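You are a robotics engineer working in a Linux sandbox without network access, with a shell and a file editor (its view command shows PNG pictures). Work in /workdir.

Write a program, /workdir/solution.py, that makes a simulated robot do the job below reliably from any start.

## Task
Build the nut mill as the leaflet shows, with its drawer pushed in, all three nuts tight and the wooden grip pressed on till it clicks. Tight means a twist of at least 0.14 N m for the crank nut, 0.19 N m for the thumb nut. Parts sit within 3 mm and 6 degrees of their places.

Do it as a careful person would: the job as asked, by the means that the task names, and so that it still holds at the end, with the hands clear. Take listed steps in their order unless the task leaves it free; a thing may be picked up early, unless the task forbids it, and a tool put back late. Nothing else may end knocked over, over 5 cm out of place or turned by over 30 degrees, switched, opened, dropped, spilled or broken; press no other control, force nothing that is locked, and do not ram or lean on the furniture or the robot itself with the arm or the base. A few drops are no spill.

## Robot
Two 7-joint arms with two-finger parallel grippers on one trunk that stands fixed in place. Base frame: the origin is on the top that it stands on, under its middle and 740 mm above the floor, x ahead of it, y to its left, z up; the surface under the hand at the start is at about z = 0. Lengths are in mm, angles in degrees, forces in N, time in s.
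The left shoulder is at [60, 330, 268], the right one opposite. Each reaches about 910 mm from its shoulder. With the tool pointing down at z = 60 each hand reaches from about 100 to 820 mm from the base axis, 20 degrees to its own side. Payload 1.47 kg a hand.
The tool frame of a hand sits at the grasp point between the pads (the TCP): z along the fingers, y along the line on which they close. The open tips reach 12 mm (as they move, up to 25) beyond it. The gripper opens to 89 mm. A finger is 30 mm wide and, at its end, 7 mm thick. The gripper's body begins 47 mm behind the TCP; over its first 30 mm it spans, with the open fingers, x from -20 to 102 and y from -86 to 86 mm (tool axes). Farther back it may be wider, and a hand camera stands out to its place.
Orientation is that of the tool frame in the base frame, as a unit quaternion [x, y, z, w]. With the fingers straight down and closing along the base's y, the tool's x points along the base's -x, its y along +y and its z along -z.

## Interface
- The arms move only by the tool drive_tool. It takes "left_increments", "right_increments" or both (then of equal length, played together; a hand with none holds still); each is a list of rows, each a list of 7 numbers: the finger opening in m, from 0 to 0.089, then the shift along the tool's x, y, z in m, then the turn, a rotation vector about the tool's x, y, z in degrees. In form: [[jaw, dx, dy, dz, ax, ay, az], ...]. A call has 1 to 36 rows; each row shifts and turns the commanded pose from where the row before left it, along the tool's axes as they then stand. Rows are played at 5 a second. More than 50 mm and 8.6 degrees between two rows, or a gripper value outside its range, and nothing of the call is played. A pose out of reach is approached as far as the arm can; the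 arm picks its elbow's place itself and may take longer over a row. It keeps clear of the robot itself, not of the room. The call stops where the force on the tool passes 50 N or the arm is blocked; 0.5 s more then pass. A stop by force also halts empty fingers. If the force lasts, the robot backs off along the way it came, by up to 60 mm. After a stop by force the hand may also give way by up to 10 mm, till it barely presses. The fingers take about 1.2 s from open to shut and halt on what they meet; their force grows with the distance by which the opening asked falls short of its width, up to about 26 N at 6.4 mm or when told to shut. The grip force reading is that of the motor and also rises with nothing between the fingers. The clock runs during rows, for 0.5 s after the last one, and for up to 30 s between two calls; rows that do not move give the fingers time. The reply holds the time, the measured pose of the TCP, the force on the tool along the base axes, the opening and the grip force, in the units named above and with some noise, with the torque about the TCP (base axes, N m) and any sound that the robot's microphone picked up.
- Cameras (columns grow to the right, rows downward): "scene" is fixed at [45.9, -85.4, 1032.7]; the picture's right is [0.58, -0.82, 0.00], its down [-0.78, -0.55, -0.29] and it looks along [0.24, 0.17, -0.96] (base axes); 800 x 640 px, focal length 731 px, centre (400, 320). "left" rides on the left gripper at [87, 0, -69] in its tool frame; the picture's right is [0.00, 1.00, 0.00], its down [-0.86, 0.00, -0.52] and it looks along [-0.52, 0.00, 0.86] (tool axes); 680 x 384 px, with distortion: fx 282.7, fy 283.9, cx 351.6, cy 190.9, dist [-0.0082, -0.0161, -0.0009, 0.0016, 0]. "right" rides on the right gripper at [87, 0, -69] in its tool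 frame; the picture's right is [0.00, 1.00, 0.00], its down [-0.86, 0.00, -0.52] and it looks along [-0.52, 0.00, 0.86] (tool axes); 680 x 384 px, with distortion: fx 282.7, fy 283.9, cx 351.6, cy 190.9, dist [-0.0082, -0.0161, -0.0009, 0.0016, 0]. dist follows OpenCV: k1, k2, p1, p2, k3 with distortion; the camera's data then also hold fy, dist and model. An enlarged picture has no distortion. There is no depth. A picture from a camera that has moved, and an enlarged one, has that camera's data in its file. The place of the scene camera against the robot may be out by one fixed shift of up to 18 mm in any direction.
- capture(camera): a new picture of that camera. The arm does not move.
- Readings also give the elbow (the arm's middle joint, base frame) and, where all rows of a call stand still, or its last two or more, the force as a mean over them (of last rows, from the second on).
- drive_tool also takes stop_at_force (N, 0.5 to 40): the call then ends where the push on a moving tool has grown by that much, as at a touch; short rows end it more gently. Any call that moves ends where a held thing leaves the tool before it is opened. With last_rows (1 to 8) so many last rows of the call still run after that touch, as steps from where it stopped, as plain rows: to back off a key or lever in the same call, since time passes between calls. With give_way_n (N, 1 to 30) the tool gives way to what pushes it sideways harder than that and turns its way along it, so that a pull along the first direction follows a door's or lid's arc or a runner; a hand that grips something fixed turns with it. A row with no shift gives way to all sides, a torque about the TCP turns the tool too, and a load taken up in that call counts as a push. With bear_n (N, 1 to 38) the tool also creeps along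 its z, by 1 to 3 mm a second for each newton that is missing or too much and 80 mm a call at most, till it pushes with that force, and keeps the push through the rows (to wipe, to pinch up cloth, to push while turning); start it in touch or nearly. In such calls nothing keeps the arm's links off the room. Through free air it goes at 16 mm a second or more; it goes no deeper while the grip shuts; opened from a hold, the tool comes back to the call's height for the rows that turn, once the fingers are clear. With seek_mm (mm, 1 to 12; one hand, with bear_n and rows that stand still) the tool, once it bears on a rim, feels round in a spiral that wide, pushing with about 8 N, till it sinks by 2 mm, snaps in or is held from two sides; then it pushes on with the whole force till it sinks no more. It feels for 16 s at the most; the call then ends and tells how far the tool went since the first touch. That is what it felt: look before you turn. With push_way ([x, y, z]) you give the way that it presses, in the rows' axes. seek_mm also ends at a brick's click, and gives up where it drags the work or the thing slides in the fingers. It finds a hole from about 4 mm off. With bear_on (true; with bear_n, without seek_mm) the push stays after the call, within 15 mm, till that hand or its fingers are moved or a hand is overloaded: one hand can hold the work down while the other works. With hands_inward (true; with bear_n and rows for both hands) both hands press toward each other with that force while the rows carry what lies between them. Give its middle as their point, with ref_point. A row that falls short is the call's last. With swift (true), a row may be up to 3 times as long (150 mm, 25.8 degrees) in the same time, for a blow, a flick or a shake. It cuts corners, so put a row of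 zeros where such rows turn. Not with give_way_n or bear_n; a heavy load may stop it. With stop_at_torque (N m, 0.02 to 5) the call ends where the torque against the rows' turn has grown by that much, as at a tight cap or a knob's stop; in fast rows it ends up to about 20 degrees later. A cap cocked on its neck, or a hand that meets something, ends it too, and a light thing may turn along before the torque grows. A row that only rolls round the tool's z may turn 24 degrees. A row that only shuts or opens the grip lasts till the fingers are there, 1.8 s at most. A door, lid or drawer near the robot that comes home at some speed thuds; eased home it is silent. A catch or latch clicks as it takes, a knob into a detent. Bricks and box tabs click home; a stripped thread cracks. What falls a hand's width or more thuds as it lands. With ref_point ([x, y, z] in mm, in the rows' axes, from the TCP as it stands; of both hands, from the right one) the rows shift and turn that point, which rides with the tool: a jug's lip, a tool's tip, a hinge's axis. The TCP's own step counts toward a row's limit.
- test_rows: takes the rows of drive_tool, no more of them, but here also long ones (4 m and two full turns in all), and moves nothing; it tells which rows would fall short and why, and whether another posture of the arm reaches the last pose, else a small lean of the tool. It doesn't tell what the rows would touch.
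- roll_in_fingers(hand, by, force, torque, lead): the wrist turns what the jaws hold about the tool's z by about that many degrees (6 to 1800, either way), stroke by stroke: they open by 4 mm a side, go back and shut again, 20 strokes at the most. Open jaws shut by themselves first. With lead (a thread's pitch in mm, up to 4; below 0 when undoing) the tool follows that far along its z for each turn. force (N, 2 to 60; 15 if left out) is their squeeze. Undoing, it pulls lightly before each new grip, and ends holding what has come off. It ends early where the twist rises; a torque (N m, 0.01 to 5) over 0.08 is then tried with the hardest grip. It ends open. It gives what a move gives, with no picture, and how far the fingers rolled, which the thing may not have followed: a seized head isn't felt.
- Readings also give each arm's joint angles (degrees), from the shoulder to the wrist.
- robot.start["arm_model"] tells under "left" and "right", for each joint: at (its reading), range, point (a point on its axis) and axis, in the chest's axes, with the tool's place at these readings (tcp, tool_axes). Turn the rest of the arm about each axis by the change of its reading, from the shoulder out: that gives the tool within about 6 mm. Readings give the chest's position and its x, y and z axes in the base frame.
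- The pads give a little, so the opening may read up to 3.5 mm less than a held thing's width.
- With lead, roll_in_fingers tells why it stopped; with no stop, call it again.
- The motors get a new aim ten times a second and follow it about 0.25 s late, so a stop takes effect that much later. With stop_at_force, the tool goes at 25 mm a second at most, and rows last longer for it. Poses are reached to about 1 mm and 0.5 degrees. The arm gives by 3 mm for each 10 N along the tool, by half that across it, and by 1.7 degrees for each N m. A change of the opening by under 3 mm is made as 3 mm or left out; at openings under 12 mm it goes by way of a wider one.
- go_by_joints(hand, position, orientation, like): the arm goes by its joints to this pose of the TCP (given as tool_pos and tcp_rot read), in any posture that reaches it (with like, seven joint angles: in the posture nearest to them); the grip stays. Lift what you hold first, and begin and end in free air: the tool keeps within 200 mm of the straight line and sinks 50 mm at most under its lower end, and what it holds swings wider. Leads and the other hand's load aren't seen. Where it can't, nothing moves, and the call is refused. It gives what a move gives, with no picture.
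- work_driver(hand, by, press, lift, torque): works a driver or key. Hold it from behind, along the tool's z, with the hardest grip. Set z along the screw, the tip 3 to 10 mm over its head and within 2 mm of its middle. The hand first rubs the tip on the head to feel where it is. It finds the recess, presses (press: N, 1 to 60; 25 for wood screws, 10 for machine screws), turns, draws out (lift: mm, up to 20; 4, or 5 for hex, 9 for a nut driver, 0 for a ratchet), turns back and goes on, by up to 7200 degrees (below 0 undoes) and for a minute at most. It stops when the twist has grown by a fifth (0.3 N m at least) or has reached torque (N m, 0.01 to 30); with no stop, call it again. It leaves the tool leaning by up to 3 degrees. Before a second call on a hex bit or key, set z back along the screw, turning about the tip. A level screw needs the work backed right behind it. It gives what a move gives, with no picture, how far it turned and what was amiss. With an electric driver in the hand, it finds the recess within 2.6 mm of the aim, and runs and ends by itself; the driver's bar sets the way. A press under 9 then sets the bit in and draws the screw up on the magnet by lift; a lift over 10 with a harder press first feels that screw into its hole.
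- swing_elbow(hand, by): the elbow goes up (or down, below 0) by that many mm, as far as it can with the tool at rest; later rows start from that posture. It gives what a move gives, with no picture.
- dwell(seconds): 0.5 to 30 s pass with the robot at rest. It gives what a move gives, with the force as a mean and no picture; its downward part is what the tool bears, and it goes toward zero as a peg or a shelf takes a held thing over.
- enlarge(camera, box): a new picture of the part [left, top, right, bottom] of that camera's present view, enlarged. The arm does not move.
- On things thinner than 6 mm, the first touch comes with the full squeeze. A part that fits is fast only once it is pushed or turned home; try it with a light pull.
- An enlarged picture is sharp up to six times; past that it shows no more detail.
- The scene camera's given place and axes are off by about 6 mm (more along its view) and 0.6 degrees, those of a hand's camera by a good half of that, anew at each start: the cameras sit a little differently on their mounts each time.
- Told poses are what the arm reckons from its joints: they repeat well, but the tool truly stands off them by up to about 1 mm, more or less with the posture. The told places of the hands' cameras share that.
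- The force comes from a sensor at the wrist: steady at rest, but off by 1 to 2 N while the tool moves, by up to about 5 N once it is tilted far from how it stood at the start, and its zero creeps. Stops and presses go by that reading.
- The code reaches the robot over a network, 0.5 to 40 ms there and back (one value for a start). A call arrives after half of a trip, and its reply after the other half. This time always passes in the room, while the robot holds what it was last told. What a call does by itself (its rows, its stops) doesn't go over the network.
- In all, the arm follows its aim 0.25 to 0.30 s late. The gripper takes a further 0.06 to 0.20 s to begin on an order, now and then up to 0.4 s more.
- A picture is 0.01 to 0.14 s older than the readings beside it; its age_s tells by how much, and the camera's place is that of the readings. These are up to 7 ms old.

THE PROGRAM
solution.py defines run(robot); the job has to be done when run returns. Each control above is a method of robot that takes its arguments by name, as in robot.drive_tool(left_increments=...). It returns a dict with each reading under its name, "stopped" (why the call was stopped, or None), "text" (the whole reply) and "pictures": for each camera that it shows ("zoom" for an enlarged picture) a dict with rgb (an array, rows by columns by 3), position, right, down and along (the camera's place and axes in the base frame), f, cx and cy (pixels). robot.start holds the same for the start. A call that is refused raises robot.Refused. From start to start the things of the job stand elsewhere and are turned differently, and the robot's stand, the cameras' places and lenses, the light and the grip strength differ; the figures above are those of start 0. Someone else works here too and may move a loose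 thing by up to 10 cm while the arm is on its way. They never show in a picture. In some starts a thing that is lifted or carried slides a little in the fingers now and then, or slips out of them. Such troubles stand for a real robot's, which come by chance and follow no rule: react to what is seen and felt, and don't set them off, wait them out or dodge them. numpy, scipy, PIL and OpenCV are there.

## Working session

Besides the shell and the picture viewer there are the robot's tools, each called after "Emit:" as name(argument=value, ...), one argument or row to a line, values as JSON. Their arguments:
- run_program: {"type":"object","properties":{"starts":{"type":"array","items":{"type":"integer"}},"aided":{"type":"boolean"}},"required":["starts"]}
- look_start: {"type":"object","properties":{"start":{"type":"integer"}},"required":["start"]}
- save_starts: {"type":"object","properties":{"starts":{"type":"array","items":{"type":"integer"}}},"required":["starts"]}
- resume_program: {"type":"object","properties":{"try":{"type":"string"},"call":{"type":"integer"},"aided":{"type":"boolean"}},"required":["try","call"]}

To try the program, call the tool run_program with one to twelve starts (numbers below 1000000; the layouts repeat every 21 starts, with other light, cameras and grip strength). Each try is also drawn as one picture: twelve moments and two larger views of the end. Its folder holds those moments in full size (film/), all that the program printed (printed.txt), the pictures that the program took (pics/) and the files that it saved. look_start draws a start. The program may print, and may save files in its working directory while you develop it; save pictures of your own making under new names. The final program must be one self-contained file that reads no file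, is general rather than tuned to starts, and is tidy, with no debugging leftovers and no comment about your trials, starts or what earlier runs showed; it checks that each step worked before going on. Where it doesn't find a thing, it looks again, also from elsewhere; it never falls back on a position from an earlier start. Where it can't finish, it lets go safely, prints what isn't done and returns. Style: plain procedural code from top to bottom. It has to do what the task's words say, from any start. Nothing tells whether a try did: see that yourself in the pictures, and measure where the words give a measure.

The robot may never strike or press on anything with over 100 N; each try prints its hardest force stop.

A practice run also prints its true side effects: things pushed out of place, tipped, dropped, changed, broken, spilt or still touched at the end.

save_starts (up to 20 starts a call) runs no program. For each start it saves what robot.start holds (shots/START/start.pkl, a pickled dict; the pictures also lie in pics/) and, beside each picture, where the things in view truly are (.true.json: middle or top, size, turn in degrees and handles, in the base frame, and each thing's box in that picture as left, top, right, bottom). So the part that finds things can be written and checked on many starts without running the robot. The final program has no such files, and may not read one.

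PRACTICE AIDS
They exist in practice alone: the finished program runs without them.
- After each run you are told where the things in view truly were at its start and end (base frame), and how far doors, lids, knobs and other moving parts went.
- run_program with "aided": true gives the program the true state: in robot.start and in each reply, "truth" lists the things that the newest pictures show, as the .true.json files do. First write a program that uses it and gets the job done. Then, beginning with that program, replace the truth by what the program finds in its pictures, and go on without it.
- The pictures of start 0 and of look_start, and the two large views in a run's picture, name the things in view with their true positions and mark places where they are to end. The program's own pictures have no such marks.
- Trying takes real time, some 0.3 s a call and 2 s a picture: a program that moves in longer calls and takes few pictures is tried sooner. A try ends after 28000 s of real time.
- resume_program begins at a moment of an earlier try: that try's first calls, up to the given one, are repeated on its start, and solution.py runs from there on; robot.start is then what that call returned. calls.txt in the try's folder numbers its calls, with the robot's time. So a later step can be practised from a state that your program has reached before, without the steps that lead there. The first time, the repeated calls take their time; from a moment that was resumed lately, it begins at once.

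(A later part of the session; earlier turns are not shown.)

```bash
cd /workdir && wc -l src/*
```

```text
    11 src/00_head.py
    67 src/10_geometry.py
   142 src/20_shapes.py
   132 src/25_parts.py
   145 src/30_fitting.py
    57 src/35_colours.py
   105 src/40_hands.py
    61 src/43_things.py
   304 src/45_routes.py
   163 src/50_looking.py
   230 src/55_finding.py
   114 src/58_survey.py
   232 src/60_handling.py
   176 src/70_siting.py
   471 src/80_steps.py
  2410 total
```

```bash
cd /workdir && cat src/80_steps.py
```

```text
# ---------------------------------------------------------------------------------------------
# The steps of the leaflet
# ---------------------------------------------------------------------------------------------

# For each part: where its foot ends in the mill's axes, the height of what it has to pass over,
# and what it is aimed at.
SEATS = {
    'drawer': ((0, -19.5, 10), 85, 'body'),
    'ring': ((0, 0, 63.9), 70, 'body'),
    'shaft': ((0, 0, 57), 88, 'body'),
    'hopper': ((0, 0, 70), 181, 'ring'),
    'spacer 1': ((-POST_X, 0, 64), 146, 'post'),
    'spacer 2': ((POST_X, 0, 64), 146, 'post'),
    'bar': ((0, 0, 124), 181, 'body'),
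    'thumb nut 1': ((-POST_X, 0, 134), 146, 'post'),
    'thumb nut 2': ((POST_X, 0, 134), 146, 'post'),
    'bush': ((0, 0, 134), 181, 'tip'),
    'collar': ((0, 0, 144), 181, 'tip'),
    'crank': ((0, 0, 159.5), 181, 'tip'),
    'crank nut': ((0, 0, 170), 181, 'tip'),
    'grip': ((CRANK_THROW, 0, 169), 192, 'crank'),
}
# How far above its seat the hand lets a part go: spacers slide the last of the way, beside the
# hopper's rim, and nuts are screwed down.
LET_GO_ABOVE = {'spacer': 13, 'thumb nut': 10, 'crank nut': 7, 'grip': 1}
# The thread's pitch and the twist that a nut is tightened with.
THREADS = {'thumb nut': (1.25, 0.3), 'crank nut': (1.0, 0.23)}
CRANK_YAW = -45
REGRIPS = 5
# Shifts and turns that are tried in turn where a part does not go down.
NUDGES = ((0, 0, 0), (0.9, 0, 12), (-0.9, 0, -12), (0, 0.9, 24), (0, -0.9, -24), (0, 0, 36), (0, 0, -36), (0, 0, 45))


def note_built(work, name, pose):
    work['things'][name] = {'on': 'body', 'seat': inverse(pose_of(work, 'body')) @ pose, 'doubt': 0}


def slide_in(work, hand):
    """Carries the held drawer into the slot, as far as the fingers can go; tells whether it got there."""
    before, inside = (pose_of(work, 'body') @ pose @ hold_on(work, 'drawer') for pose in DRAWER_WAY)
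    if push_to(work, hand, before, 4) > 2:
        raise RuntimeError('something lies before the slot')
    for aside in (0, 1.2, -1.2, 2.4, -2.4):
        shift = pose_of(work, 'body')[:3, 0] * aside
        settle(work, hand, shifted(before, shift))
        if has_slid(work, hand, 'drawer'):
            return False
        short = push_to(work, hand, shifted(inside, shift), 6)
        show(work, hand, 'drawer short %.1f' % short)
        if short < 8:
            return True
        go_straight(work, hand, shifted(before, shift), 8)
    raise RuntimeError('the drawer does not enter the slot')


def insert_drawer(work):
    hand = work['builder']
    site_mill(work)
    mill, cloud = pose_of(work, 'body'), obstacles(work, ['drawer'])

    def suits(hold):
        return drawer_hold_suits(work, mill, hold, cloud)

    for _ in range(REGRIPS):
        fetch(work, 'drawer', suits)
        way = [mill @ pose @ hold_on(work, 'drawer') for pose in DRAWER_WAY]
        if not carry_over(work, hand, 'drawer', [shifted(way[0], 75 * UP), *way]):
            raise RuntimeError('there is no way to carry the drawer')
        if not has_slid(work, hand, 'drawer') and slide_in(work, hand):
            check_held(work, hand, 'drawer')
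            return let_go(work, hand, 'drawer', pose_of(work, 'drawer'))
        set_down(work, hand, 'drawer', suits)
    raise RuntimeError('the drawer keeps sliding in the fingers')


def push_drawer(work):
    """Pushes the drawer home by its knob."""
    hand = work['builder']
    for force in (5, 8):
        mill, cloud = pose_of(work, 'body'), obstacles(work)
        work['jaw'][hand] = 0
        starts = [start for y in (-160, -138) for start in ranked(pushing_poses(y), lambda pose: awkwardness(work, hand, mill @ pose, 0, cloud, 50))]
        start = next((pose for pose in starts if travel(work, hand, shifted(mill @ pose, 45 * UP), [mill @ pose])), None)
        if start is None or push_to(work, hand, mill @ start, 4) > 3:
            del work['things']['drawer']
            raise RuntimeError('the fingers do not get before the drawer')
        home = shifted(start, (0, -86 - start[1, 3], 0))
        push_to(work, hand, mill @ home, force)
        show(work, hand, 'pushed ' + P(inverse(mill) @ tool_pose(work, hand)))
        go_straight(work, hand, mill @ shifted(home, (0, -26, 0)), 8)
        note_built(work, 'drawer', mill @ pose_at(SEATS['drawer'][0]))
        rise(work, hand, 100)
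        set_jaw(work, hand, 60)
        expect(work, hand, 'body', 5, 2.5)
        if not measure(work, hand, 'drawer', 8):
            break
        log('   drawer at', P(work['things']['drawer']['seat']))
        if abs(work['things']['drawer']['seat'][1, 3] - SEATS['drawer'][0][1]) < 2:
            return
    del work['things']['drawer']
    raise RuntimeError('the drawer is not seen all the way in')


def in_slot(work):
    """Whether the drawer has entered its slot; one that is seen nowhere is looked for there."""
    if 'drawer' not in work['things']:
        return True
    pose = inverse(pose_of(work, 'body')) @ pose_of(work, 'drawer')
    return abs(pose[0, 3]) < 8 and -112 < pose[1, 3] < 0 and abs(yaw_of(pose)) < 15


def fit_drawer(work):
    if not in_slot(work):
        insert_drawer(work)
    note_built(work, 'drawer', pose_of(work, 'body') @ DRAWER_WAY[1])
    push_drawer(work)
    work['kept free'] = np.zeros((0, 4))


def seats_for(work, name):
    """The poses in which the part may sit, as far as is known now."""
    place, _, guide = SEATS[name]
    base = pose_of(work, {'ring': 'ring', 'tip': 'shaft', 'crank': 'crank'}.get(guide, 'body'))
    base = flat_pose(*base[:2, 3], 0, yaw_of(base))
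    yaws = {'bar': (0, 180), 'crank': (0, 90, 180, 270)}.get(name, ANY_WAY)
    seats = [base @ flat_pose(*place, yaw) for yaw in yaws]
    cloud = obstacles(work, PARTS)
    return [seat for seat in seats if name != 'crank' or forkable(work, seat, cloud)]


def guide_of(work, name):
    """The shape and the pose of what the part is aimed at, and the things that may hide it."""
    place, _, guide = SEATS[name]
    owner = {'tip': 'shaft', 'post': 'body'}.get(guide, guide)
    if guide == 'body':
        return form_of(work, 'body'), pose_of(work, 'body'), neighbours(work, 'body')
    others = [(shape_of(other), pose_of(work, other)) for other in (*riders(work, 'body'), name) if other != owner]
    return SHAPES[guide], pose_of(work, owner) @ flat_pose(place[0] * (guide == 'post'), 0), others


def peek_poses(work, hand, name, over):
    """Poses near the given one from which the hand's camera sees the guide past the held part, the best first."""
    form, pose, others = guide_of(work, name)
    fingers, in_hand = shape(finger_blocks(opening_of(work, hand))), work['things'][name]['in hand']
    others, cloud = [thing for thing in others if thing[0] is not shape_of(name)], obstacles(work)

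    def cost(tool):
        view = dict(camera_of(work, hand, tool), screens=[(fingers, tool), (shape_of(name), tool @ in_hand)])
        shown = len(visible_edges(form, pose, view, others)[0]) + 1
        strain = awkwardness(work, hand, tool, opening_of(work, hand), cloud, load=load_of(work, hand))
        return np.linalg.norm(tool[:3, 3] - over[:3, 3]) / 130 - np.log(shown) + strain / 5

    ahead = np.cross(UP, over[:3, 1])
    return ranked([shifted(over, up * UP + aside * over[:3, 1] - back * ahead)
                   for up in (12, 45, 100) for aside in (0, 30, -30) for back in (0, 60, 120)], cost)


def aim(work, hand, name):
    """Measures where the part has to go; gives how far that is from where it was expected."""
    guide = SEATS[name][2]
    owner = {'tip': 'shaft', 'post': 'body'}.get(guide, guide)
    form, rough, others = guide_of(work, name)
    if guide in ('body', 'crank'):
        expect(work, hand, guide, 4, 2.5 if guide == 'body' else 10)
    else:
        views = [look(work, hand, corners(form, rough, 9))]
        swing = 20 if name == 'crank' else 0
        pose, match = find_near(form, rough, views, 4, swing, others, LEVEL_PLAY * (1, 1, 1, 1, 1, swing / 10))
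        log('   aim', guide, P(pose), 'moved', (pose - rough)[:3, 3], '%.1f' % wrap(yaw_of(pose) - yaw_of(rough)), '%.2f' % match)
        if match < 0.2:
            raise RuntimeError(f'the {owner} is not where it was')
        note_pose(work, owner, pose @ inverse(rough) @ pose_of(work, owner))


def carry_over(work, hand, name, way):
    """Brings the held part to the first pose of its way, and measures its guide; tells whether it could."""
    if not any(travel(work, hand, pose, way) for pose in peek_poses(work, hand, name, way[0])[:2]):
        return False
    log('   peek', way[0][:3, :3].T @ (tool_pose(work, hand) - way[0])[:3, 3])
    aim(work, hand, name)
    return travel(work, hand, way[0])


def lower_onto(work, hand, name, seat, height):
    """Lowers the held part, feeling for its seat; gives the seat, or None if the part has slid."""
    low = LET_GO_ABOVE.get(kind_of(name), 0)
    over = shifted(seat @ hold_on(work, name), height * UP)
    for x, y, yaw in NUDGES:
        nudged = seat @ flat_pose(x, y, 0, yaw * (name == 'crank'))
        goal = shifted(nudged @ hold_on(work, name), low * UP)
        settle(work, hand, shifted(goal, (height - low) * UP))
        if has_slid(work, hand, name):
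            rise(work, hand, over[2, 3] - tool_pose(work, hand)[2, 3])
            return None
        short = push_to(work, hand, shifted(goal, -2 * UP * (kind_of(name) != 'spacer')), 4 if 'nut' in name else 7) - 2
        show(work, hand, 'down %s short %.1f' % (name, short))
        check_held(work, hand, name)
        if short < 2:
            return seat @ turned((0, 0, yaw * (name == 'crank')))
        height = low + short + 3
        rise(work, hand, 3)
    raise RuntimeError(f'the {name} does not go down onto its seat')


def put_on(work, name):
    """Fetches a part and lowers it onto its seat, still holding it; gives the seat."""
    hand, ((_, _, z), top, _) = work['builder'], SEATS[name]
    low, height = LET_GO_ABOVE.get(kind_of(name), 0) * UP, top + 4 - z
    cloud, seats = obstacles(work, [name]), seats_for(work, name)

    def cost(seat, hold):
        return awkwardness(work, hand, shifted(seat @ hold, low), gape_for(name), cloud, height)

    def suits(hold):
        return any(np.isfinite(cost(seat, hold)) for seat in seats)

    for _ in range(REGRIPS):
        fetch(work, name, suits)
        hold = hold_on(work, name)
        for seat in ranked(seats, partial(cost, hold=hold))[:6]:
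            if carry_over(work, hand, name, [shifted(seat @ hold, height * UP), shifted(seat @ hold, low)]):
                measured = min(seats_for(work, name), key=lambda other: abs(wrap(yaw_of(other) - yaw_of(seat))))
                reached = lower_onto(work, hand, name, measured, height)
                if reached is not None:
                    return reached
                break
        set_down(work, hand, name, suits)
    raise RuntimeError(f'the {name} does not get to its seat')


def seen_seated(work, hand, name, seat):
    """The part's pose on or above its seat, if the hand's camera shows it there."""
    form, others = shape_of(name), things_near(work, seat[:3, 3], name)
    views = [look(work, hand, corners(form, seat, 12))]
    shifts = [z * UP + aside * tool_pose(work, hand)[:3, 1] for z in np.arange(-3, 14, 0.5) for aside in np.arange(-2, 2.1, 0.5)]
    pose = sweep(form, [seat], views, np.array(shifts), 0.7, others)[0]
    play = np.array([0.3, 0.3, 1, 4, 4, 4] if name == 'crank' else [0.3, 0.3, 1, 0, 0, 0])
    pose, match = fit(form, pose, views, play, others=others)
    log('   seated', name, (pose - seat)[:3, 3], 'tilt %.1f' % tilt_of(pose), '%.2f' % match, '%.2f' % colour_match(kind_of(name), pose, views))
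    return pose if match * colour_match(kind_of(name), pose, views) > 0.15 else None


def find_on_mill(work, name, seats):
    """Looks for the part on those seats, from where the builder is and then from other sides."""
    hand = work['builder']
    out = bearing(pose_of(work, 'body')[:3, 3] - work['shoulder'][hand])
    for roll in (None, 0, 100, -100):
        for seat in seats:
            if roll is None or go_to_see(work, hand, corners(shape_of(name), seat), out + roll, (0, 0, 60)):
                pose = seen_seated(work, hand, name, seat)
                if pose is not None:
                    return pose
    work['things'].pop(name, None)
    raise RuntimeError(f'the {name} is not to be seen')


def fit_part(work, name):
    hand, seats = work['builder'], seats_for(work, name)[:4 if name == 'crank' else 1]
    if name in work['things']:
        seats = [put_on(work, name)]
        let_go(work, hand, name, seats[0])
    pose = find_on_mill(work, name, seats)
    if pose[2, 3] > seats[0][2, 3] + 2.5:
        note_pose(work, name, pose)
        raise RuntimeError(f'the {name} stands too high')
    note_built(work, name, pose if name == 'crank' else seats[0])


def hold_crank(work):
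    """Sets the helper's fingers on both sides of the crank's pin, so that the shaft cannot turn."""
    helper, cloud = other_hand(work['builder']), obstacles(work, ['crank'])
    work['jaw'][helper] = 26
    for pose in ranked(fork_poses(work, pose_of(work, 'crank')), lambda pose: fork_cost(work, pose, cloud)):
        if travel(work, helper, pose @ pose_at((0, 0, -50)), [pose]):
            settle(work, helper, pose @ pose_at((0, 0, -40)), 0.5)
            short = push_to(work, helper, pose, 4)
            show(work, helper, 'fork short %.1f' % short)
            if short < 6:
                return set_jaw(work, helper, 13)
            go_straight(work, helper, pose @ pose_at((0, 0, -50)))
    raise RuntimeError('the crank cannot be held')


def release_crank(work):
    helper = other_hand(work['builder'])
    set_jaw(work, helper, 26)
    go_straight(work, helper, tool_pose(work, helper) @ pose_at((0, 0, -50)))
    park(work, helper)


def screw_down(work, name):
    """Turns the nut under the builder's fingers till it is tight."""
    hand, (pitch, torque) = work['builder'], THREADS[kind_of(name)]
    centred = tool_pose(work, hand)
    for _ in range(6):
        reply = call(work, 'roll_in_fingers', hand=hand, by=720, lead=pitch, torque=torque)
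        work['jaw'][hand] = min(WIDEST, opening_of(work, hand))
        show(work, hand, 'rolled')
        pose = seen_seated(work, hand, name, pose_of(work, name))
        if pose is None:
            del work['things'][name]
            raise RuntimeError(f'the {name} is not seen on its thread')
        if 'rose to the torque' in reply['text']:
            if pose[2, 3] < SEATS[name][0][2] + 2:
                return
            raise RuntimeError(f'the {name} is stuck on its way down')
        tool = tool_pose(work, hand)
        height = max(tool[2, 3], (pose_of(work, name) @ upright_holds(name, 0)[0])[2, 3])
        settle(work, hand, pose_at((*centred[:2, 3], height), tool_axes(yaw_of(tool))), 0.4)
    raise RuntimeError(f'the {name} does not get tight')


def find_crank(work):
    """Looks which way the crank points."""
    hand, form, others = work['builder'], SHAPES['crank'], neighbours(work, 'crank')
    hub = pose_of(work, 'crank')[:3, 3]
    out, circle = bearing(hub - work['shoulder'][hand]), hub + rim(95, 20)[:, :3]
    for roll in (0, 100, -100):
        if go_to_see(work, hand, circle, out + roll, (-50, 0, 80)):
            views = [look(work, hand, circle)]
            poses = [flat_pose(*hub, yaw) @ turned((0, sag, 0)) for yaw in range(0, 360, 3) for sag in (0, 6)]
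            pose = sweep(form, poses, views, level_grid(3, 1.5), 1.5, others)[0]
            pose, match = fit(form, pose, views, np.array([0.5, 0.5, 0.5, 1, 1, 2]), others=others)
            log('   crank', P(pose), '%.2f' % match)
            if match * colour_match('crank', pose, views) > 0.2:
                turn = flat_pose(*hub, yaw_of(pose)) @ inverse(flat_pose(*hub, yaw_of(pose_of(work, 'crank'))))
                for name in ('shaft', 'grip') if built(work, 'grip') else ('shaft',):
                    note_pose(work, name, turn @ pose_of(work, name))
                return note_pose(work, 'crank', pose)
    raise RuntimeError('the crank is not to be seen')


def turn_crank(work, turn):
    """Turns the crank by its grip, or by its pin as long as that is bare."""
    hand, crank = work['builder'], pose_of(work, 'crank')
    tips, width = (188, 26) if built(work, 'grip') else (174, 8)
    spots = [carry(flat_pose(*crank[:2, 3], 0, yaw_of(crank) + angle), (CRANK_THROW, 0, tips))
             for angle in np.linspace(0, turn, int(abs(turn) / 4) + 2)]
    cloud, opening = obstacles(work, ['grip', 'crank']), width + 12
    arcs = [[holding_pose(spot, width, heading, 0) for spot in spots] for heading in ANY_WAY]
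    work['jaw'][hand] = opening
    for arc in ranked(arcs, lambda arc: max(awkwardness(work, hand, pose, opening, cloud) for pose in arc[::4] + arc[-1:]))[:4]:
        if travel(work, hand, shifted(arc[0], 45 * UP), arc[::4] + arc[-1:]):
            if push_to(work, hand, arc[0], 4) > 3:
                raise RuntimeError('something is in the way of the fingers at the crank')
            set_jaw(work, hand, 0)
            stopped = drive(work, hand, arc[1:] + arc[-1:], stop_at_force=12)
            show(work, hand, 'turned %.0f %s' % (turn, stopped))
            set_jaw(work, hand, opening)
            rise(work, hand, 50)
            return find_crank(work)
    raise RuntimeError('there is no way to turn the crank')


def return_to_nut(work, name):
    """Sets the open fingers round a nut that stands on its thread."""
    hand = work['builder']
    if name == 'crank nut':
        find_crank(work)
        cloud, crank = obstacles(work, PARTS), pose_of(work, 'crank')
        turn = next((turn for turn in sorted(range(-180, 180, 30), key=abs) if forkable(work, crank @ turned((0, 0, turn)), cloud)), 0)
        if turn:
            turn_crank(work, turn)
    seat, cloud = pose_of(work, name), obstacles(work, [name])
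    work['jaw'][hand] = gape_for(name)
    poses = ranked([seat @ hold for hold in upright_holds(name, 0)], lambda pose: awkwardness(work, hand, pose, gape_for(name), cloud, 45))
    if not any(travel(work, hand, shifted(pose, 45 * UP), [pose]) for pose in poses[:3]):
        raise RuntimeError(f'there is no way to the {name}')
    push_to(work, hand, shifted(tool_pose(work, hand), -41 * UP), 4)


def fit_nut(work, name):
    hand = work['builder']
    if name not in work['things']:
        seats = seats_for(work, name)[:1]
        find_on_mill(work, name, seats)
        note_built(work, name, seats[0])
    if built(work, name):
        return_to_nut(work, name)
    else:
        note_built(work, name, put_on(work, name))
    try:
        if name == 'crank nut':
            hold_crank(work)
        screw_down(work, name)
    finally:
        set_jaw(work, hand, gape_for(name))
        rise(work, hand, 45)
        if opening_of(work, other_hand(hand)) < 20:
            release_crank(work)
    if name == 'crank nut':
        find_crank(work)


def over_grip(work, hand, opening, z):
    """Brings the finger tips above the grip; gives the pose that has them at height z."""
    work['jaw'][hand] = opening
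    cloud, spot = obstacles(work, ['grip']), (*pose_of(work, 'grip')[:2, 3], z)
    poses = [holding_pose(spot, opening, heading, 0) for heading in ANY_WAY]
    for pose in ranked(poses, lambda pose: awkwardness(work, hand, pose, opening, cloud, 40))[:4]:
        if travel(work, hand, shifted(pose, (228 - z) * UP), [pose]):
            return pose
    raise RuntimeError('there is no way to the grip')


def press_grip(work):
    """Presses on the grip's head till it clicks."""
    hand = work['builder']
    for force in (22, 35):
        work['heard'] = ''
        pose = over_grip(work, hand, 0, 194)
        short = push_to(work, hand, pose, force)
        show(work, hand, 'pressed %.1f' % short)
        rise(work, hand, 30)
        if 'snap' in work['heard']:
            return
    raise RuntimeError('the grip does not click')


def point_crank(work):
    """Turns the crank to where the leaflet shows it."""
    find_crank(work)
    for _ in range(4):
        turn = wrap(yaw_of(pose_of(work, 'body')) + CRANK_YAW - yaw_of(pose_of(work, 'crank')))
        if abs(turn) < 2:
            return
        turn_crank(work, turn)
    raise RuntimeError('the crank does not stay where it is turned to')


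STEPS = [('fitting the drawer', fit_drawer)]
STEPS += [(f'fitting the {name}', partial(fit_nut if 'nut' in name else fit_part, name=name)) for name in PARTS[1:]]
STEPS += [('pressing the grip on', press_grip), ('turning the crank to its place', point_crank)]


def make_safe(work):
    """Lifts the hands clear, and leaves what they hold on the table."""
    for hand in HANDS:
        if tool_pose(work, hand)[2, 3] < 250:
            push_to(work, hand, shifted(tool_pose(work, hand), 70 * UP), 15)
    for hand in HANDS:
        name = held_by(work, hand)
        if name:
            has_slid(work, hand, name)
            set_down(work, hand, name)


def attempt(work, step, *arguments):
    """Does a step and tells whether it worked."""
    try:
        step(work, *arguments)
        return True
    except Exception as mishap:
        print(f'At {work["readings"]["time"]:.0f} s: {mishap}.')
        log('MISHAP', mishap if isinstance(mishap, RuntimeError) else traceback.format_exc())
        checkpoint(work, 'mishap%d' % work['calls'])
        return False


def run(robot):
    work, done, tries = begin(robot), 0, 0
    while done < len(STEPS) and tries < 5:
        tries += 1
        if attempt(work, survey):
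            while done < len(STEPS) and attempt(work, STEPS[done][1]):
                done, tries = done + 1, 1
                checkpoint(work, 'step%d' % done)
        attempt(work, make_safe)
    for hand in HANDS:
        attempt(work, park, hand)
    print('Not done: ' + ', '.join(what for what, _ in STEPS[done:]) if done < len(STEPS) else 'The nut mill is built.')
```

```bash
cd /workdir && cat src/00_head.py src/10_geometry.py src/20_shapes.py src/25_parts.py
```

```text
"""Builds the nut mill."""

from functools import partial
from itertools import islice

import cv2
import numpy as np
from scipy.spatial.distance import cdist
from scipy.spatial.transform import Rotation


# ---------------------------------------------------------------------------------------------
# Poses (4 x 4 matrices; mm and degrees)
# ---------------------------------------------------------------------------------------------

UP = np.array([0, 0, 1.0])


def wrap(angle):
    return (angle + 180) % 360 - 180


def spin(vector):
    """Rotation matrix of a rotation vector."""
    return cv2.Rodrigues(np.radians(np.asarray(vector, float)))[0]


def spin_of(matrix):
    """Rotation vector of a rotation matrix."""
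    return Rotation.from_matrix(matrix).as_rotvec(degrees=True)


def pose_at(place=(0, 0, 0), axes=np.eye(3)):
    pose = np.eye(4)
    pose[:3, :3], pose[:3, 3] = axes, place
    return pose


def flat_pose(x, y, z=0, yaw=0):
    return pose_at((x, y, z), spin((0, 0, yaw)))


def turned(vector):
    return pose_at(axes=spin(vector))


def inverse(pose):
    return pose_at(-pose[:3, :3].T @ pose[:3, 3], pose[:3, :3].T)


def shifted(pose, shift):
    """The pose moved along the base's axes."""
    return pose_at(pose[:3, 3] + shift, pose[:3, :3])


def carry(pose, points):
    return np.asarray(points, float) @ pose[:3, :3].T + pose[:3, 3]


def bearing(vector):
    return np.degrees(np.arctan2(vector[1], vector[0]))


def angle_between(a, b):
    return np.degrees(np.arctan2(np.linalg.norm(np.cross(a, b)), np.dot(a, b)))


def gap_between(a, b):
    """Level distance between the origins of two poses."""
    return np.linalg.norm(a[:2, 3] - b[:2, 3])


def tilt_of(pose):
    return angle_between(pose[:3, 2], UP)


def yaw_of(pose):
    return bearing(pose[:3, 0])
# ---------------------------------------------------------------------------------------------
# Shapes: solids that hide things, and edges (point, tangent) that show in pictures
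# ---------------------------------------------------------------------------------------------

def rim(radius, z, x=0, y=0):
    a = np.linspace(0, 2 * np.pi, int(np.clip(radius * 4, 24, 90)), endpoint=False)
    c, s, o = np.cos(a), np.sin(a), np.zeros_like(a)
    return np.c_[x + radius * c, y + radius * s, z + o, -s, c, o]


def seam(a, b):
    a, b = np.array(a, float), np.array(b, float)
    length = np.linalg.norm(b - a)
    count = int(np.clip(length / 2, 5, 40))
    points = a + np.outer(np.linspace(0.08, 0.92, count), b - a)
    return np.c_[points, np.tile((b - a) / length, (count, 1))]


def frame(x0, x1, y0, y1, z):
    ends = [(x0, y0, z), (x1, y0, z), (x1, y1, z), (x0, y1, z)]
    return np.vstack([seam(ends[i - 1], ends[i]) for i in range(4)])


def block(x0, x1, y0, y1, z0, z1):
    return {'low': np.array([x0, y0, z0], float), 'high': np.array([x1, y1, z1], float)}


def lathe(outer, inner=None, x=0, y=0, outline=True):
    """A turned solid; its profiles are (radius, z) from the foot up."""
    outer = np.array(outer, float)
    radius = outer[:, 0].max()
    solid = block(x - radius, x + radius, y - radius, y + radius, outer[0, 1], outer[-1, 1])
    inner = np.array([(-1, 0)] if inner is None else inner, float)
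    return dict(solid, outer=outer, inner=inner, axis=np.array([x, y]), outline=outline)


def shape(solids, edges=()):
    return {'solids': solids, 'edges': np.vstack([np.zeros((0, 6)), *edges]),
            'low': np.min([s['low'] for s in solids], 0),
            'high': np.max([s['high'] for s in solids], 0)}


def buried(form, points, skin=0.2):
    """Which points lie deeper than skin inside the shape."""
    inside = np.zeros(len(points), bool)
    near = np.flatnonzero(((points > form['low'] + skin) & (points < form['high'] - skin)).all(1))
    for solid in form['solids']:
        p = points[near]
        hit = near[((p > solid['low'] + skin) & (p < solid['high'] - skin)).all(1)]
        if 'outer' in solid:
            p = points[hit]
            r = np.linalg.norm(p[:, :2] - solid['axis'], axis=1)
            outer, inner = (np.interp(p[:, 2], solid[k][:, 1], solid[k][:, 0]) for k in ('outer', 'inner'))
            hit = hit[(r < outer - skin) & (r > inner + skin)]
        inside[hit] = True
    return inside


def hidden(points, eye, things, skin=0.2):
    """Which points any of the (shape, pose) pairs hides from the eye."""
    covered = np.zeros(len(points), bool)
    for form, pose in things:
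        back = inverse(pose)
        start = carry(back, points)
        way = carry(back, eye) - start
        way[np.abs(way) < 1e-9] = 1e-9
        a, b = (form['low'] + min(skin, 0) - start) / way, (form['high'] - min(skin, 0) - start) / way
        enter, leave = np.minimum(a, b).max(1).clip(0), np.maximum(a, b).min(1).clip(max=1)
        rays = np.flatnonzero((leave > enter) & ~covered)
        steps = enter[rays, None] + (leave - enter)[rays, None] * np.linspace(0.08, 1, 28) ** 2
        probes = start[rays, None] + steps[..., None] * way[rays, None]
        covered[rays] = buried(form, probes.reshape(-1, 3), skin).reshape(steps.shape).any(1)
    return covered


def outlines(form, eye):
    """Edges along which the turned solids curve away from an eye (in the shape's axes)."""
    edges = []
    for solid in form['solids']:
        if solid.get('outline'):
            across = eye[:2] - solid['axis']
            for (r0, z0), (r1, z1) in zip(solid['outer'], solid['outer'][1:]):
                if z1 - z0 > 2:
                    lean = (r0 + (r1 - r0) / (z1 - z0) * (eye[2] - z0)) / np.linalg.norm(across)
                    for side in (-1, 1) if abs(lean) < 0.95 else ():
                        a = np.radians(bearing(across)) + side * np.arccos(lean)
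                        way = np.array([np.cos(a), np.sin(a)])
                        edges.append(seam([*solid['axis'] + r0 * way, z0], [*solid['axis'] + r1 * way, z1]))
    return edges


def distance_to(form, points):
    """How far each point lies outside the shape (below zero: inside); hollows count as filled."""
    nearest = np.full(len(points), np.inf)
    for solid in form['solids']:
        beyond = np.maximum(solid['low'] - points, points - solid['high'])
        if 'outer' in solid:
            radius = np.interp(points[:, 2], solid['outer'][:, 1], solid['outer'][:, 0])
            beyond = np.c_[np.linalg.norm(points[:, :2] - solid['axis'], axis=1) - radius, beyond[:, 2]]
        nearest = np.minimum(nearest, np.linalg.norm(beyond.clip(0), axis=1) + beyond.max(1).clip(max=0))
    return nearest


def spread(low, high, step):
    return np.linspace(low, high, int(np.ceil((high - low) / step)) + 1)


def surface(form):
    """Points all over the shape's surface."""
    if 'surface' not in form:
        points = []
        for solid in form['solids']:
            if 'outer' in solid:
                for z in spread(solid['low'][2], solid['high'][2], 4):
                    points.append(rim(np.interp(z, *solid['outer'].T[::-1]), z, *solid['axis'])[::2, :3])
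            else:
                grid = np.stack(np.meshgrid(*map(spread, solid['low'], solid['high'], (6, 6, 6))), -1).reshape(-1, 3)
                points.append(grid[((grid == solid['low']) | (grid == solid['high'])).any(1)])
        form['surface'] = np.vstack(points)
    return form['surface']


def corners(form, pose, margin=0):
    low, high = form['low'] - margin, form['high'] + margin
    return carry(pose, [(x, y, z) for x in (low[0], high[0]) for y in (low[1], high[1]) for z in (low[2], high[2])])


def extent(form, pose):
    """The least and the greatest coordinates that the shape reaches."""
    low, high = (np.array([solid[key] for solid in form['solids']]) for key in ('low', 'high'))
    middles, halves = carry(pose, (low + high) / 2), (high - low) / 2 @ np.abs(pose[:3, :3]).T
    return (middles - halves).min(0), (middles + halves).max(0)


def middle_of(form, pose):
    return carry(pose, (form['low'] + form['high']) / 2)


def resting(form, axes, place=(0, 0, 0)):
    """The pose with those axes that has the shape's middle over the place and its underside level with it."""
    pose = pose_at(axes=axes)
    return shifted(pose, np.subtract(place, (*middle_of(form, pose)[:2], carry(pose, surface(form))[:, 2].min())))
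# ---------------------------------------------------------------------------------------------
# The mill's parts. Each has its origin under its middle, with z up as it is built in.
# ---------------------------------------------------------------------------------------------

POST_X = 58
CRANK_THROW = 76
PARTS = ('drawer', 'ring', 'shaft', 'hopper', 'spacer 1', 'spacer 2', 'bar', 'thumb nut 1', 'thumb nut 2',
         'bush', 'collar', 'crank', 'crank nut', 'grip')
ROUND = ('ring', 'hopper', 'spacer', 'thumb nut', 'bush', 'collar', 'crank nut', 'grip')
TWO_FACED = ('spacer', 'bush', 'collar', 'bar')
ON_BOARD = {'bar': flat_pose(0, -3, 18), 'shaft': flat_pose(0, 42.3, 11)}


def kind_of(name):
    return name.rstrip(' 12')


def shape_of(name):
    return SHAPES[kind_of(name)]


def uprights(x0, x1, y0, y1, z0, z1):
    return np.vstack([seam((x, y, z0), (x, y, z1)) for x in (x0, x1) for y in (y0, y1)])


def box_edges(x0, x1, y0, y1, z0, z1):
    return np.vstack([frame(x0, x1, y0, y1, z0), frame(x0, x1, y0, y1, z1), uprights(x0, x1, y0, y1, z0, z1)])


def body_shape():
    """The posts stand along x; the drawer's slot opens toward -y."""
    solids = [block(-80, 80, -65.2, 65.2, 0, 6), block(-76, 76, -61, 61, 6, 9), block(-71.8, 71.8, -56.8, 56.8, 52, 63),
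              block(-70, -29, -54, 54, 9, 52), block(29, 70, -54, 54, 9, 52), block(-30, 30, 34, 54, 9, 52),
              lathe([(30, 63), (30, 69.6)], [(25.7, 63), (25.7, 69.6)], outline=False)]
    edges = [frame(-80, 80, -65.2, 65.2, 6), frame(-71.8, 71.8, -56.8, 56.8, 63), rim(30, 69.6), rim(25.7, 69.6),
             rim(9.3, 63.5), rim(5.3, 63.5), rim(16.7, 63.5)]
    for x in (-POST_X, POST_X):
        solids.append(lathe([(4, 63), (4, 144.6), (3, 145.8)], x=x))
        edges.append(rim(3, 145.8, x))
    return shape(solids, edges)


def drawer_shape():
    """The knob is at -y."""
    solids = [block(-27.3, 27.3, -33.7, 53.3, 0, 3), block(-27.3, 27.3, -33.7, -29, 0, 37),
              block(-27.3, 27.3, 49.4, 53.3, 0, 37), block(-27.3, -23.5, -33.7, 53.3, 0, 37),
              block(23.5, 27.3, -33.7, 53.3, 0, 37), block(-5.5, 5.5, -53.3, -41, 14.5, 25.5)]
    knob = [rim(7.8, y)[:, [0, 2, 1, 3, 5, 4]] + [0, 0, 20, 0, 0, 0] for y in (-52, -43.5)]
    knob += [seam((x, -52, 20), (x, -43.5, 20)) for x in (-7.8, 7.8)]
    return shape(solids, [box_edges(-27.3, 27.3, -33.7, 53.3, 0, 37), frame(-23.5, 23.5, -29, 49.4, 37), *knob])


def sleeve_shape(radius, height, bore, chamfer):
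    body = lathe([(radius, 0), (radius, height)], [(bore, 0), (bore, height)])
    return shape([body], [rim(r, z) for r in (radius - chamfer, bore + 0.7) for z in (0, height)])


def nut_shape(radius):
    body = lathe([(radius - 0.25, 0), (radius - 0.25, 16), (radius - 2, 18)])
    return shape([body], [rim(radius - 2, 18), rim(radius - 0.25, 16), rim(radius - 0.25, 0), rim(4.5, 0)])


def ring_shape():
    body = lathe([(24, 0), (24, 23), (22.9, 24)], [(15.5, 0), (20.4, 24)])
    return shape([body], [rim(22.9, 24), rim(20.4, 24), rim(24, 23), rim(15.5, 0), rim(24, 0)])


def hopper_shape():
    body = lathe([(26.3, 0), (26.3, 12), (42.3, 52)], [(24.3, 0), (24.3, 12), (40.7, 52)])
    return shape([body], [rim(42.3, 52), rim(40.7, 52), rim(24.3, 0), rim(26.3, 0)])


def shaft_shape():
    """The sides of its square face along x and y."""
    solids = [lathe([(4, 0), (4, 9)]), lathe([(14.5, 9), (6, 31.3)]), lathe([(5, 31.3), (5, 103.6)]),
              block(-3.3, 3.3, -3.3, 3.3, 103.6, 111), lathe([(3, 111), (3, 122.2), (2, 123.5)])]
    return shape(solids, [rim(14.5, 9), rim(6, 31.3), rim(5, 103.6), rim(2, 123.5),
                          frame(-3.3, 3.3, -3.3, 3.3, 111), uprights(-3.4, 3.4, -3.4, 3.4, 103.6, 111)])


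def tip_shape():
    """The shaft's upper end, in the shaft's axes."""
    whole = shaft_shape()
    return shape([lathe([(5, 96), (5, 103.6)]), *whole['solids'][3:]], [whole['edges'][whole['edges'][:, 2] > 96]])


def bar_shape():
    holes = [rim(r, z, x) for r, x in ((4.6, -POST_X), (5.6, 0), (4.6, POST_X)) for z in (0, 9.7)]
    return shape([block(-71, 71, -12, 12, 0, 9.7)], [box_edges(-71, 71, -12, 12, 0, 9.7), *holes])


def crank_shape():
    """The origin is under the square hole; the pin is at +x."""
    solids = [block(-11, 86, -10, 10, 0, 9.5), lathe([(4, 9.5), (4, 31), (3, 32)], x=CRANK_THROW)]
    holes = [frame(-3.8, 3.8, -3.8, 3.8, z) for z in (0, 9.5)]
    return shape(solids, [box_edges(-10.8, 85.8, -9.85, 9.85, 0, 9.5), *holes, rim(3, 32, CRANK_THROW)])


def grip_shape():
    body = lathe([(8, 0), (8.9, 8), (12, 17), (13, 27), (12, 34.3), (8, 40)])
    return shape([body], [rim(8, 0), rim(8, 40), rim(4.5, 0)])


def board_shape():
    """The bar lies along x on the rails; the shaft stands at +y."""
    solids, edges = [block(-90, 90, -62, 62, 0, 7.5)], [box_edges(-90, 90, -62, 62, 0, 7.5)]
    for x in (-30, 30):
        solids.append(block(x - 5, x + 5, -59.5, 16, 7.5, 18))
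        edges.append(frame(x - 4.8, x + 4.8, -59.5, 16, 18))
    return shape(solids, edges)


def leaflet_shape():
    """A tent with its ridge along y and its print toward -x."""
    steps = [block(z / 3 - 90, 90 - z / 3, -209, 209, 0, z) for z in range(20, 270, 40)]
    foot, ridge = np.array([(-91, -210, 0), (-91, 210, 0)]), np.array([(0, -210, 270), (0, 210, 270)])
    form = shape(steps, [seam(*foot), seam(foot[0], ridge[0]), seam(foot[1], ridge[1])])
    form['surface'] = np.array([(x, y, 270 - abs(x) * 270 / 91) for x in spread(-91, 91, 2.6) for y in spread(-210, 210, 8)])
    return form


SHAPES = {
    'body': body_shape(), 'drawer': drawer_shape(), 'ring': ring_shape(), 'shaft': shaft_shape(),
    'hopper': hopper_shape(), 'spacer': sleeve_shape(10, 60, 4.5, 0), 'bar': bar_shape(),
    'thumb nut': nut_shape(13), 'bush': sleeve_shape(12, 10, 5.5, 0.5), 'collar': sleeve_shape(13.8, 15, 5.5, 0.3),
    'crank': crank_shape(), 'crank nut': nut_shape(11), 'grip': grip_shape(), 'board': board_shape(),
    'leaflet': leaflet_shape(), 'arm base': shape([lathe([(65, 0), (65, 10), (52, 150), (56, 300)])]),
    'tip': tip_shape(),
    'post': shape([lathe([(4, 134), (4, 144.6), (3, 145.8)])], [rim(3, 145.8)]),
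    'pin': shape([lathe([(4, 22), (4, 31), (3, 32)], x=CRANK_THROW)], [rim(3, 32, CRANK_THROW)]),
    'mast': shape([lathe([(53, 0), (53, 90)]), lathe([(34, 90), (34, 700)], x=-12)]),
}
```

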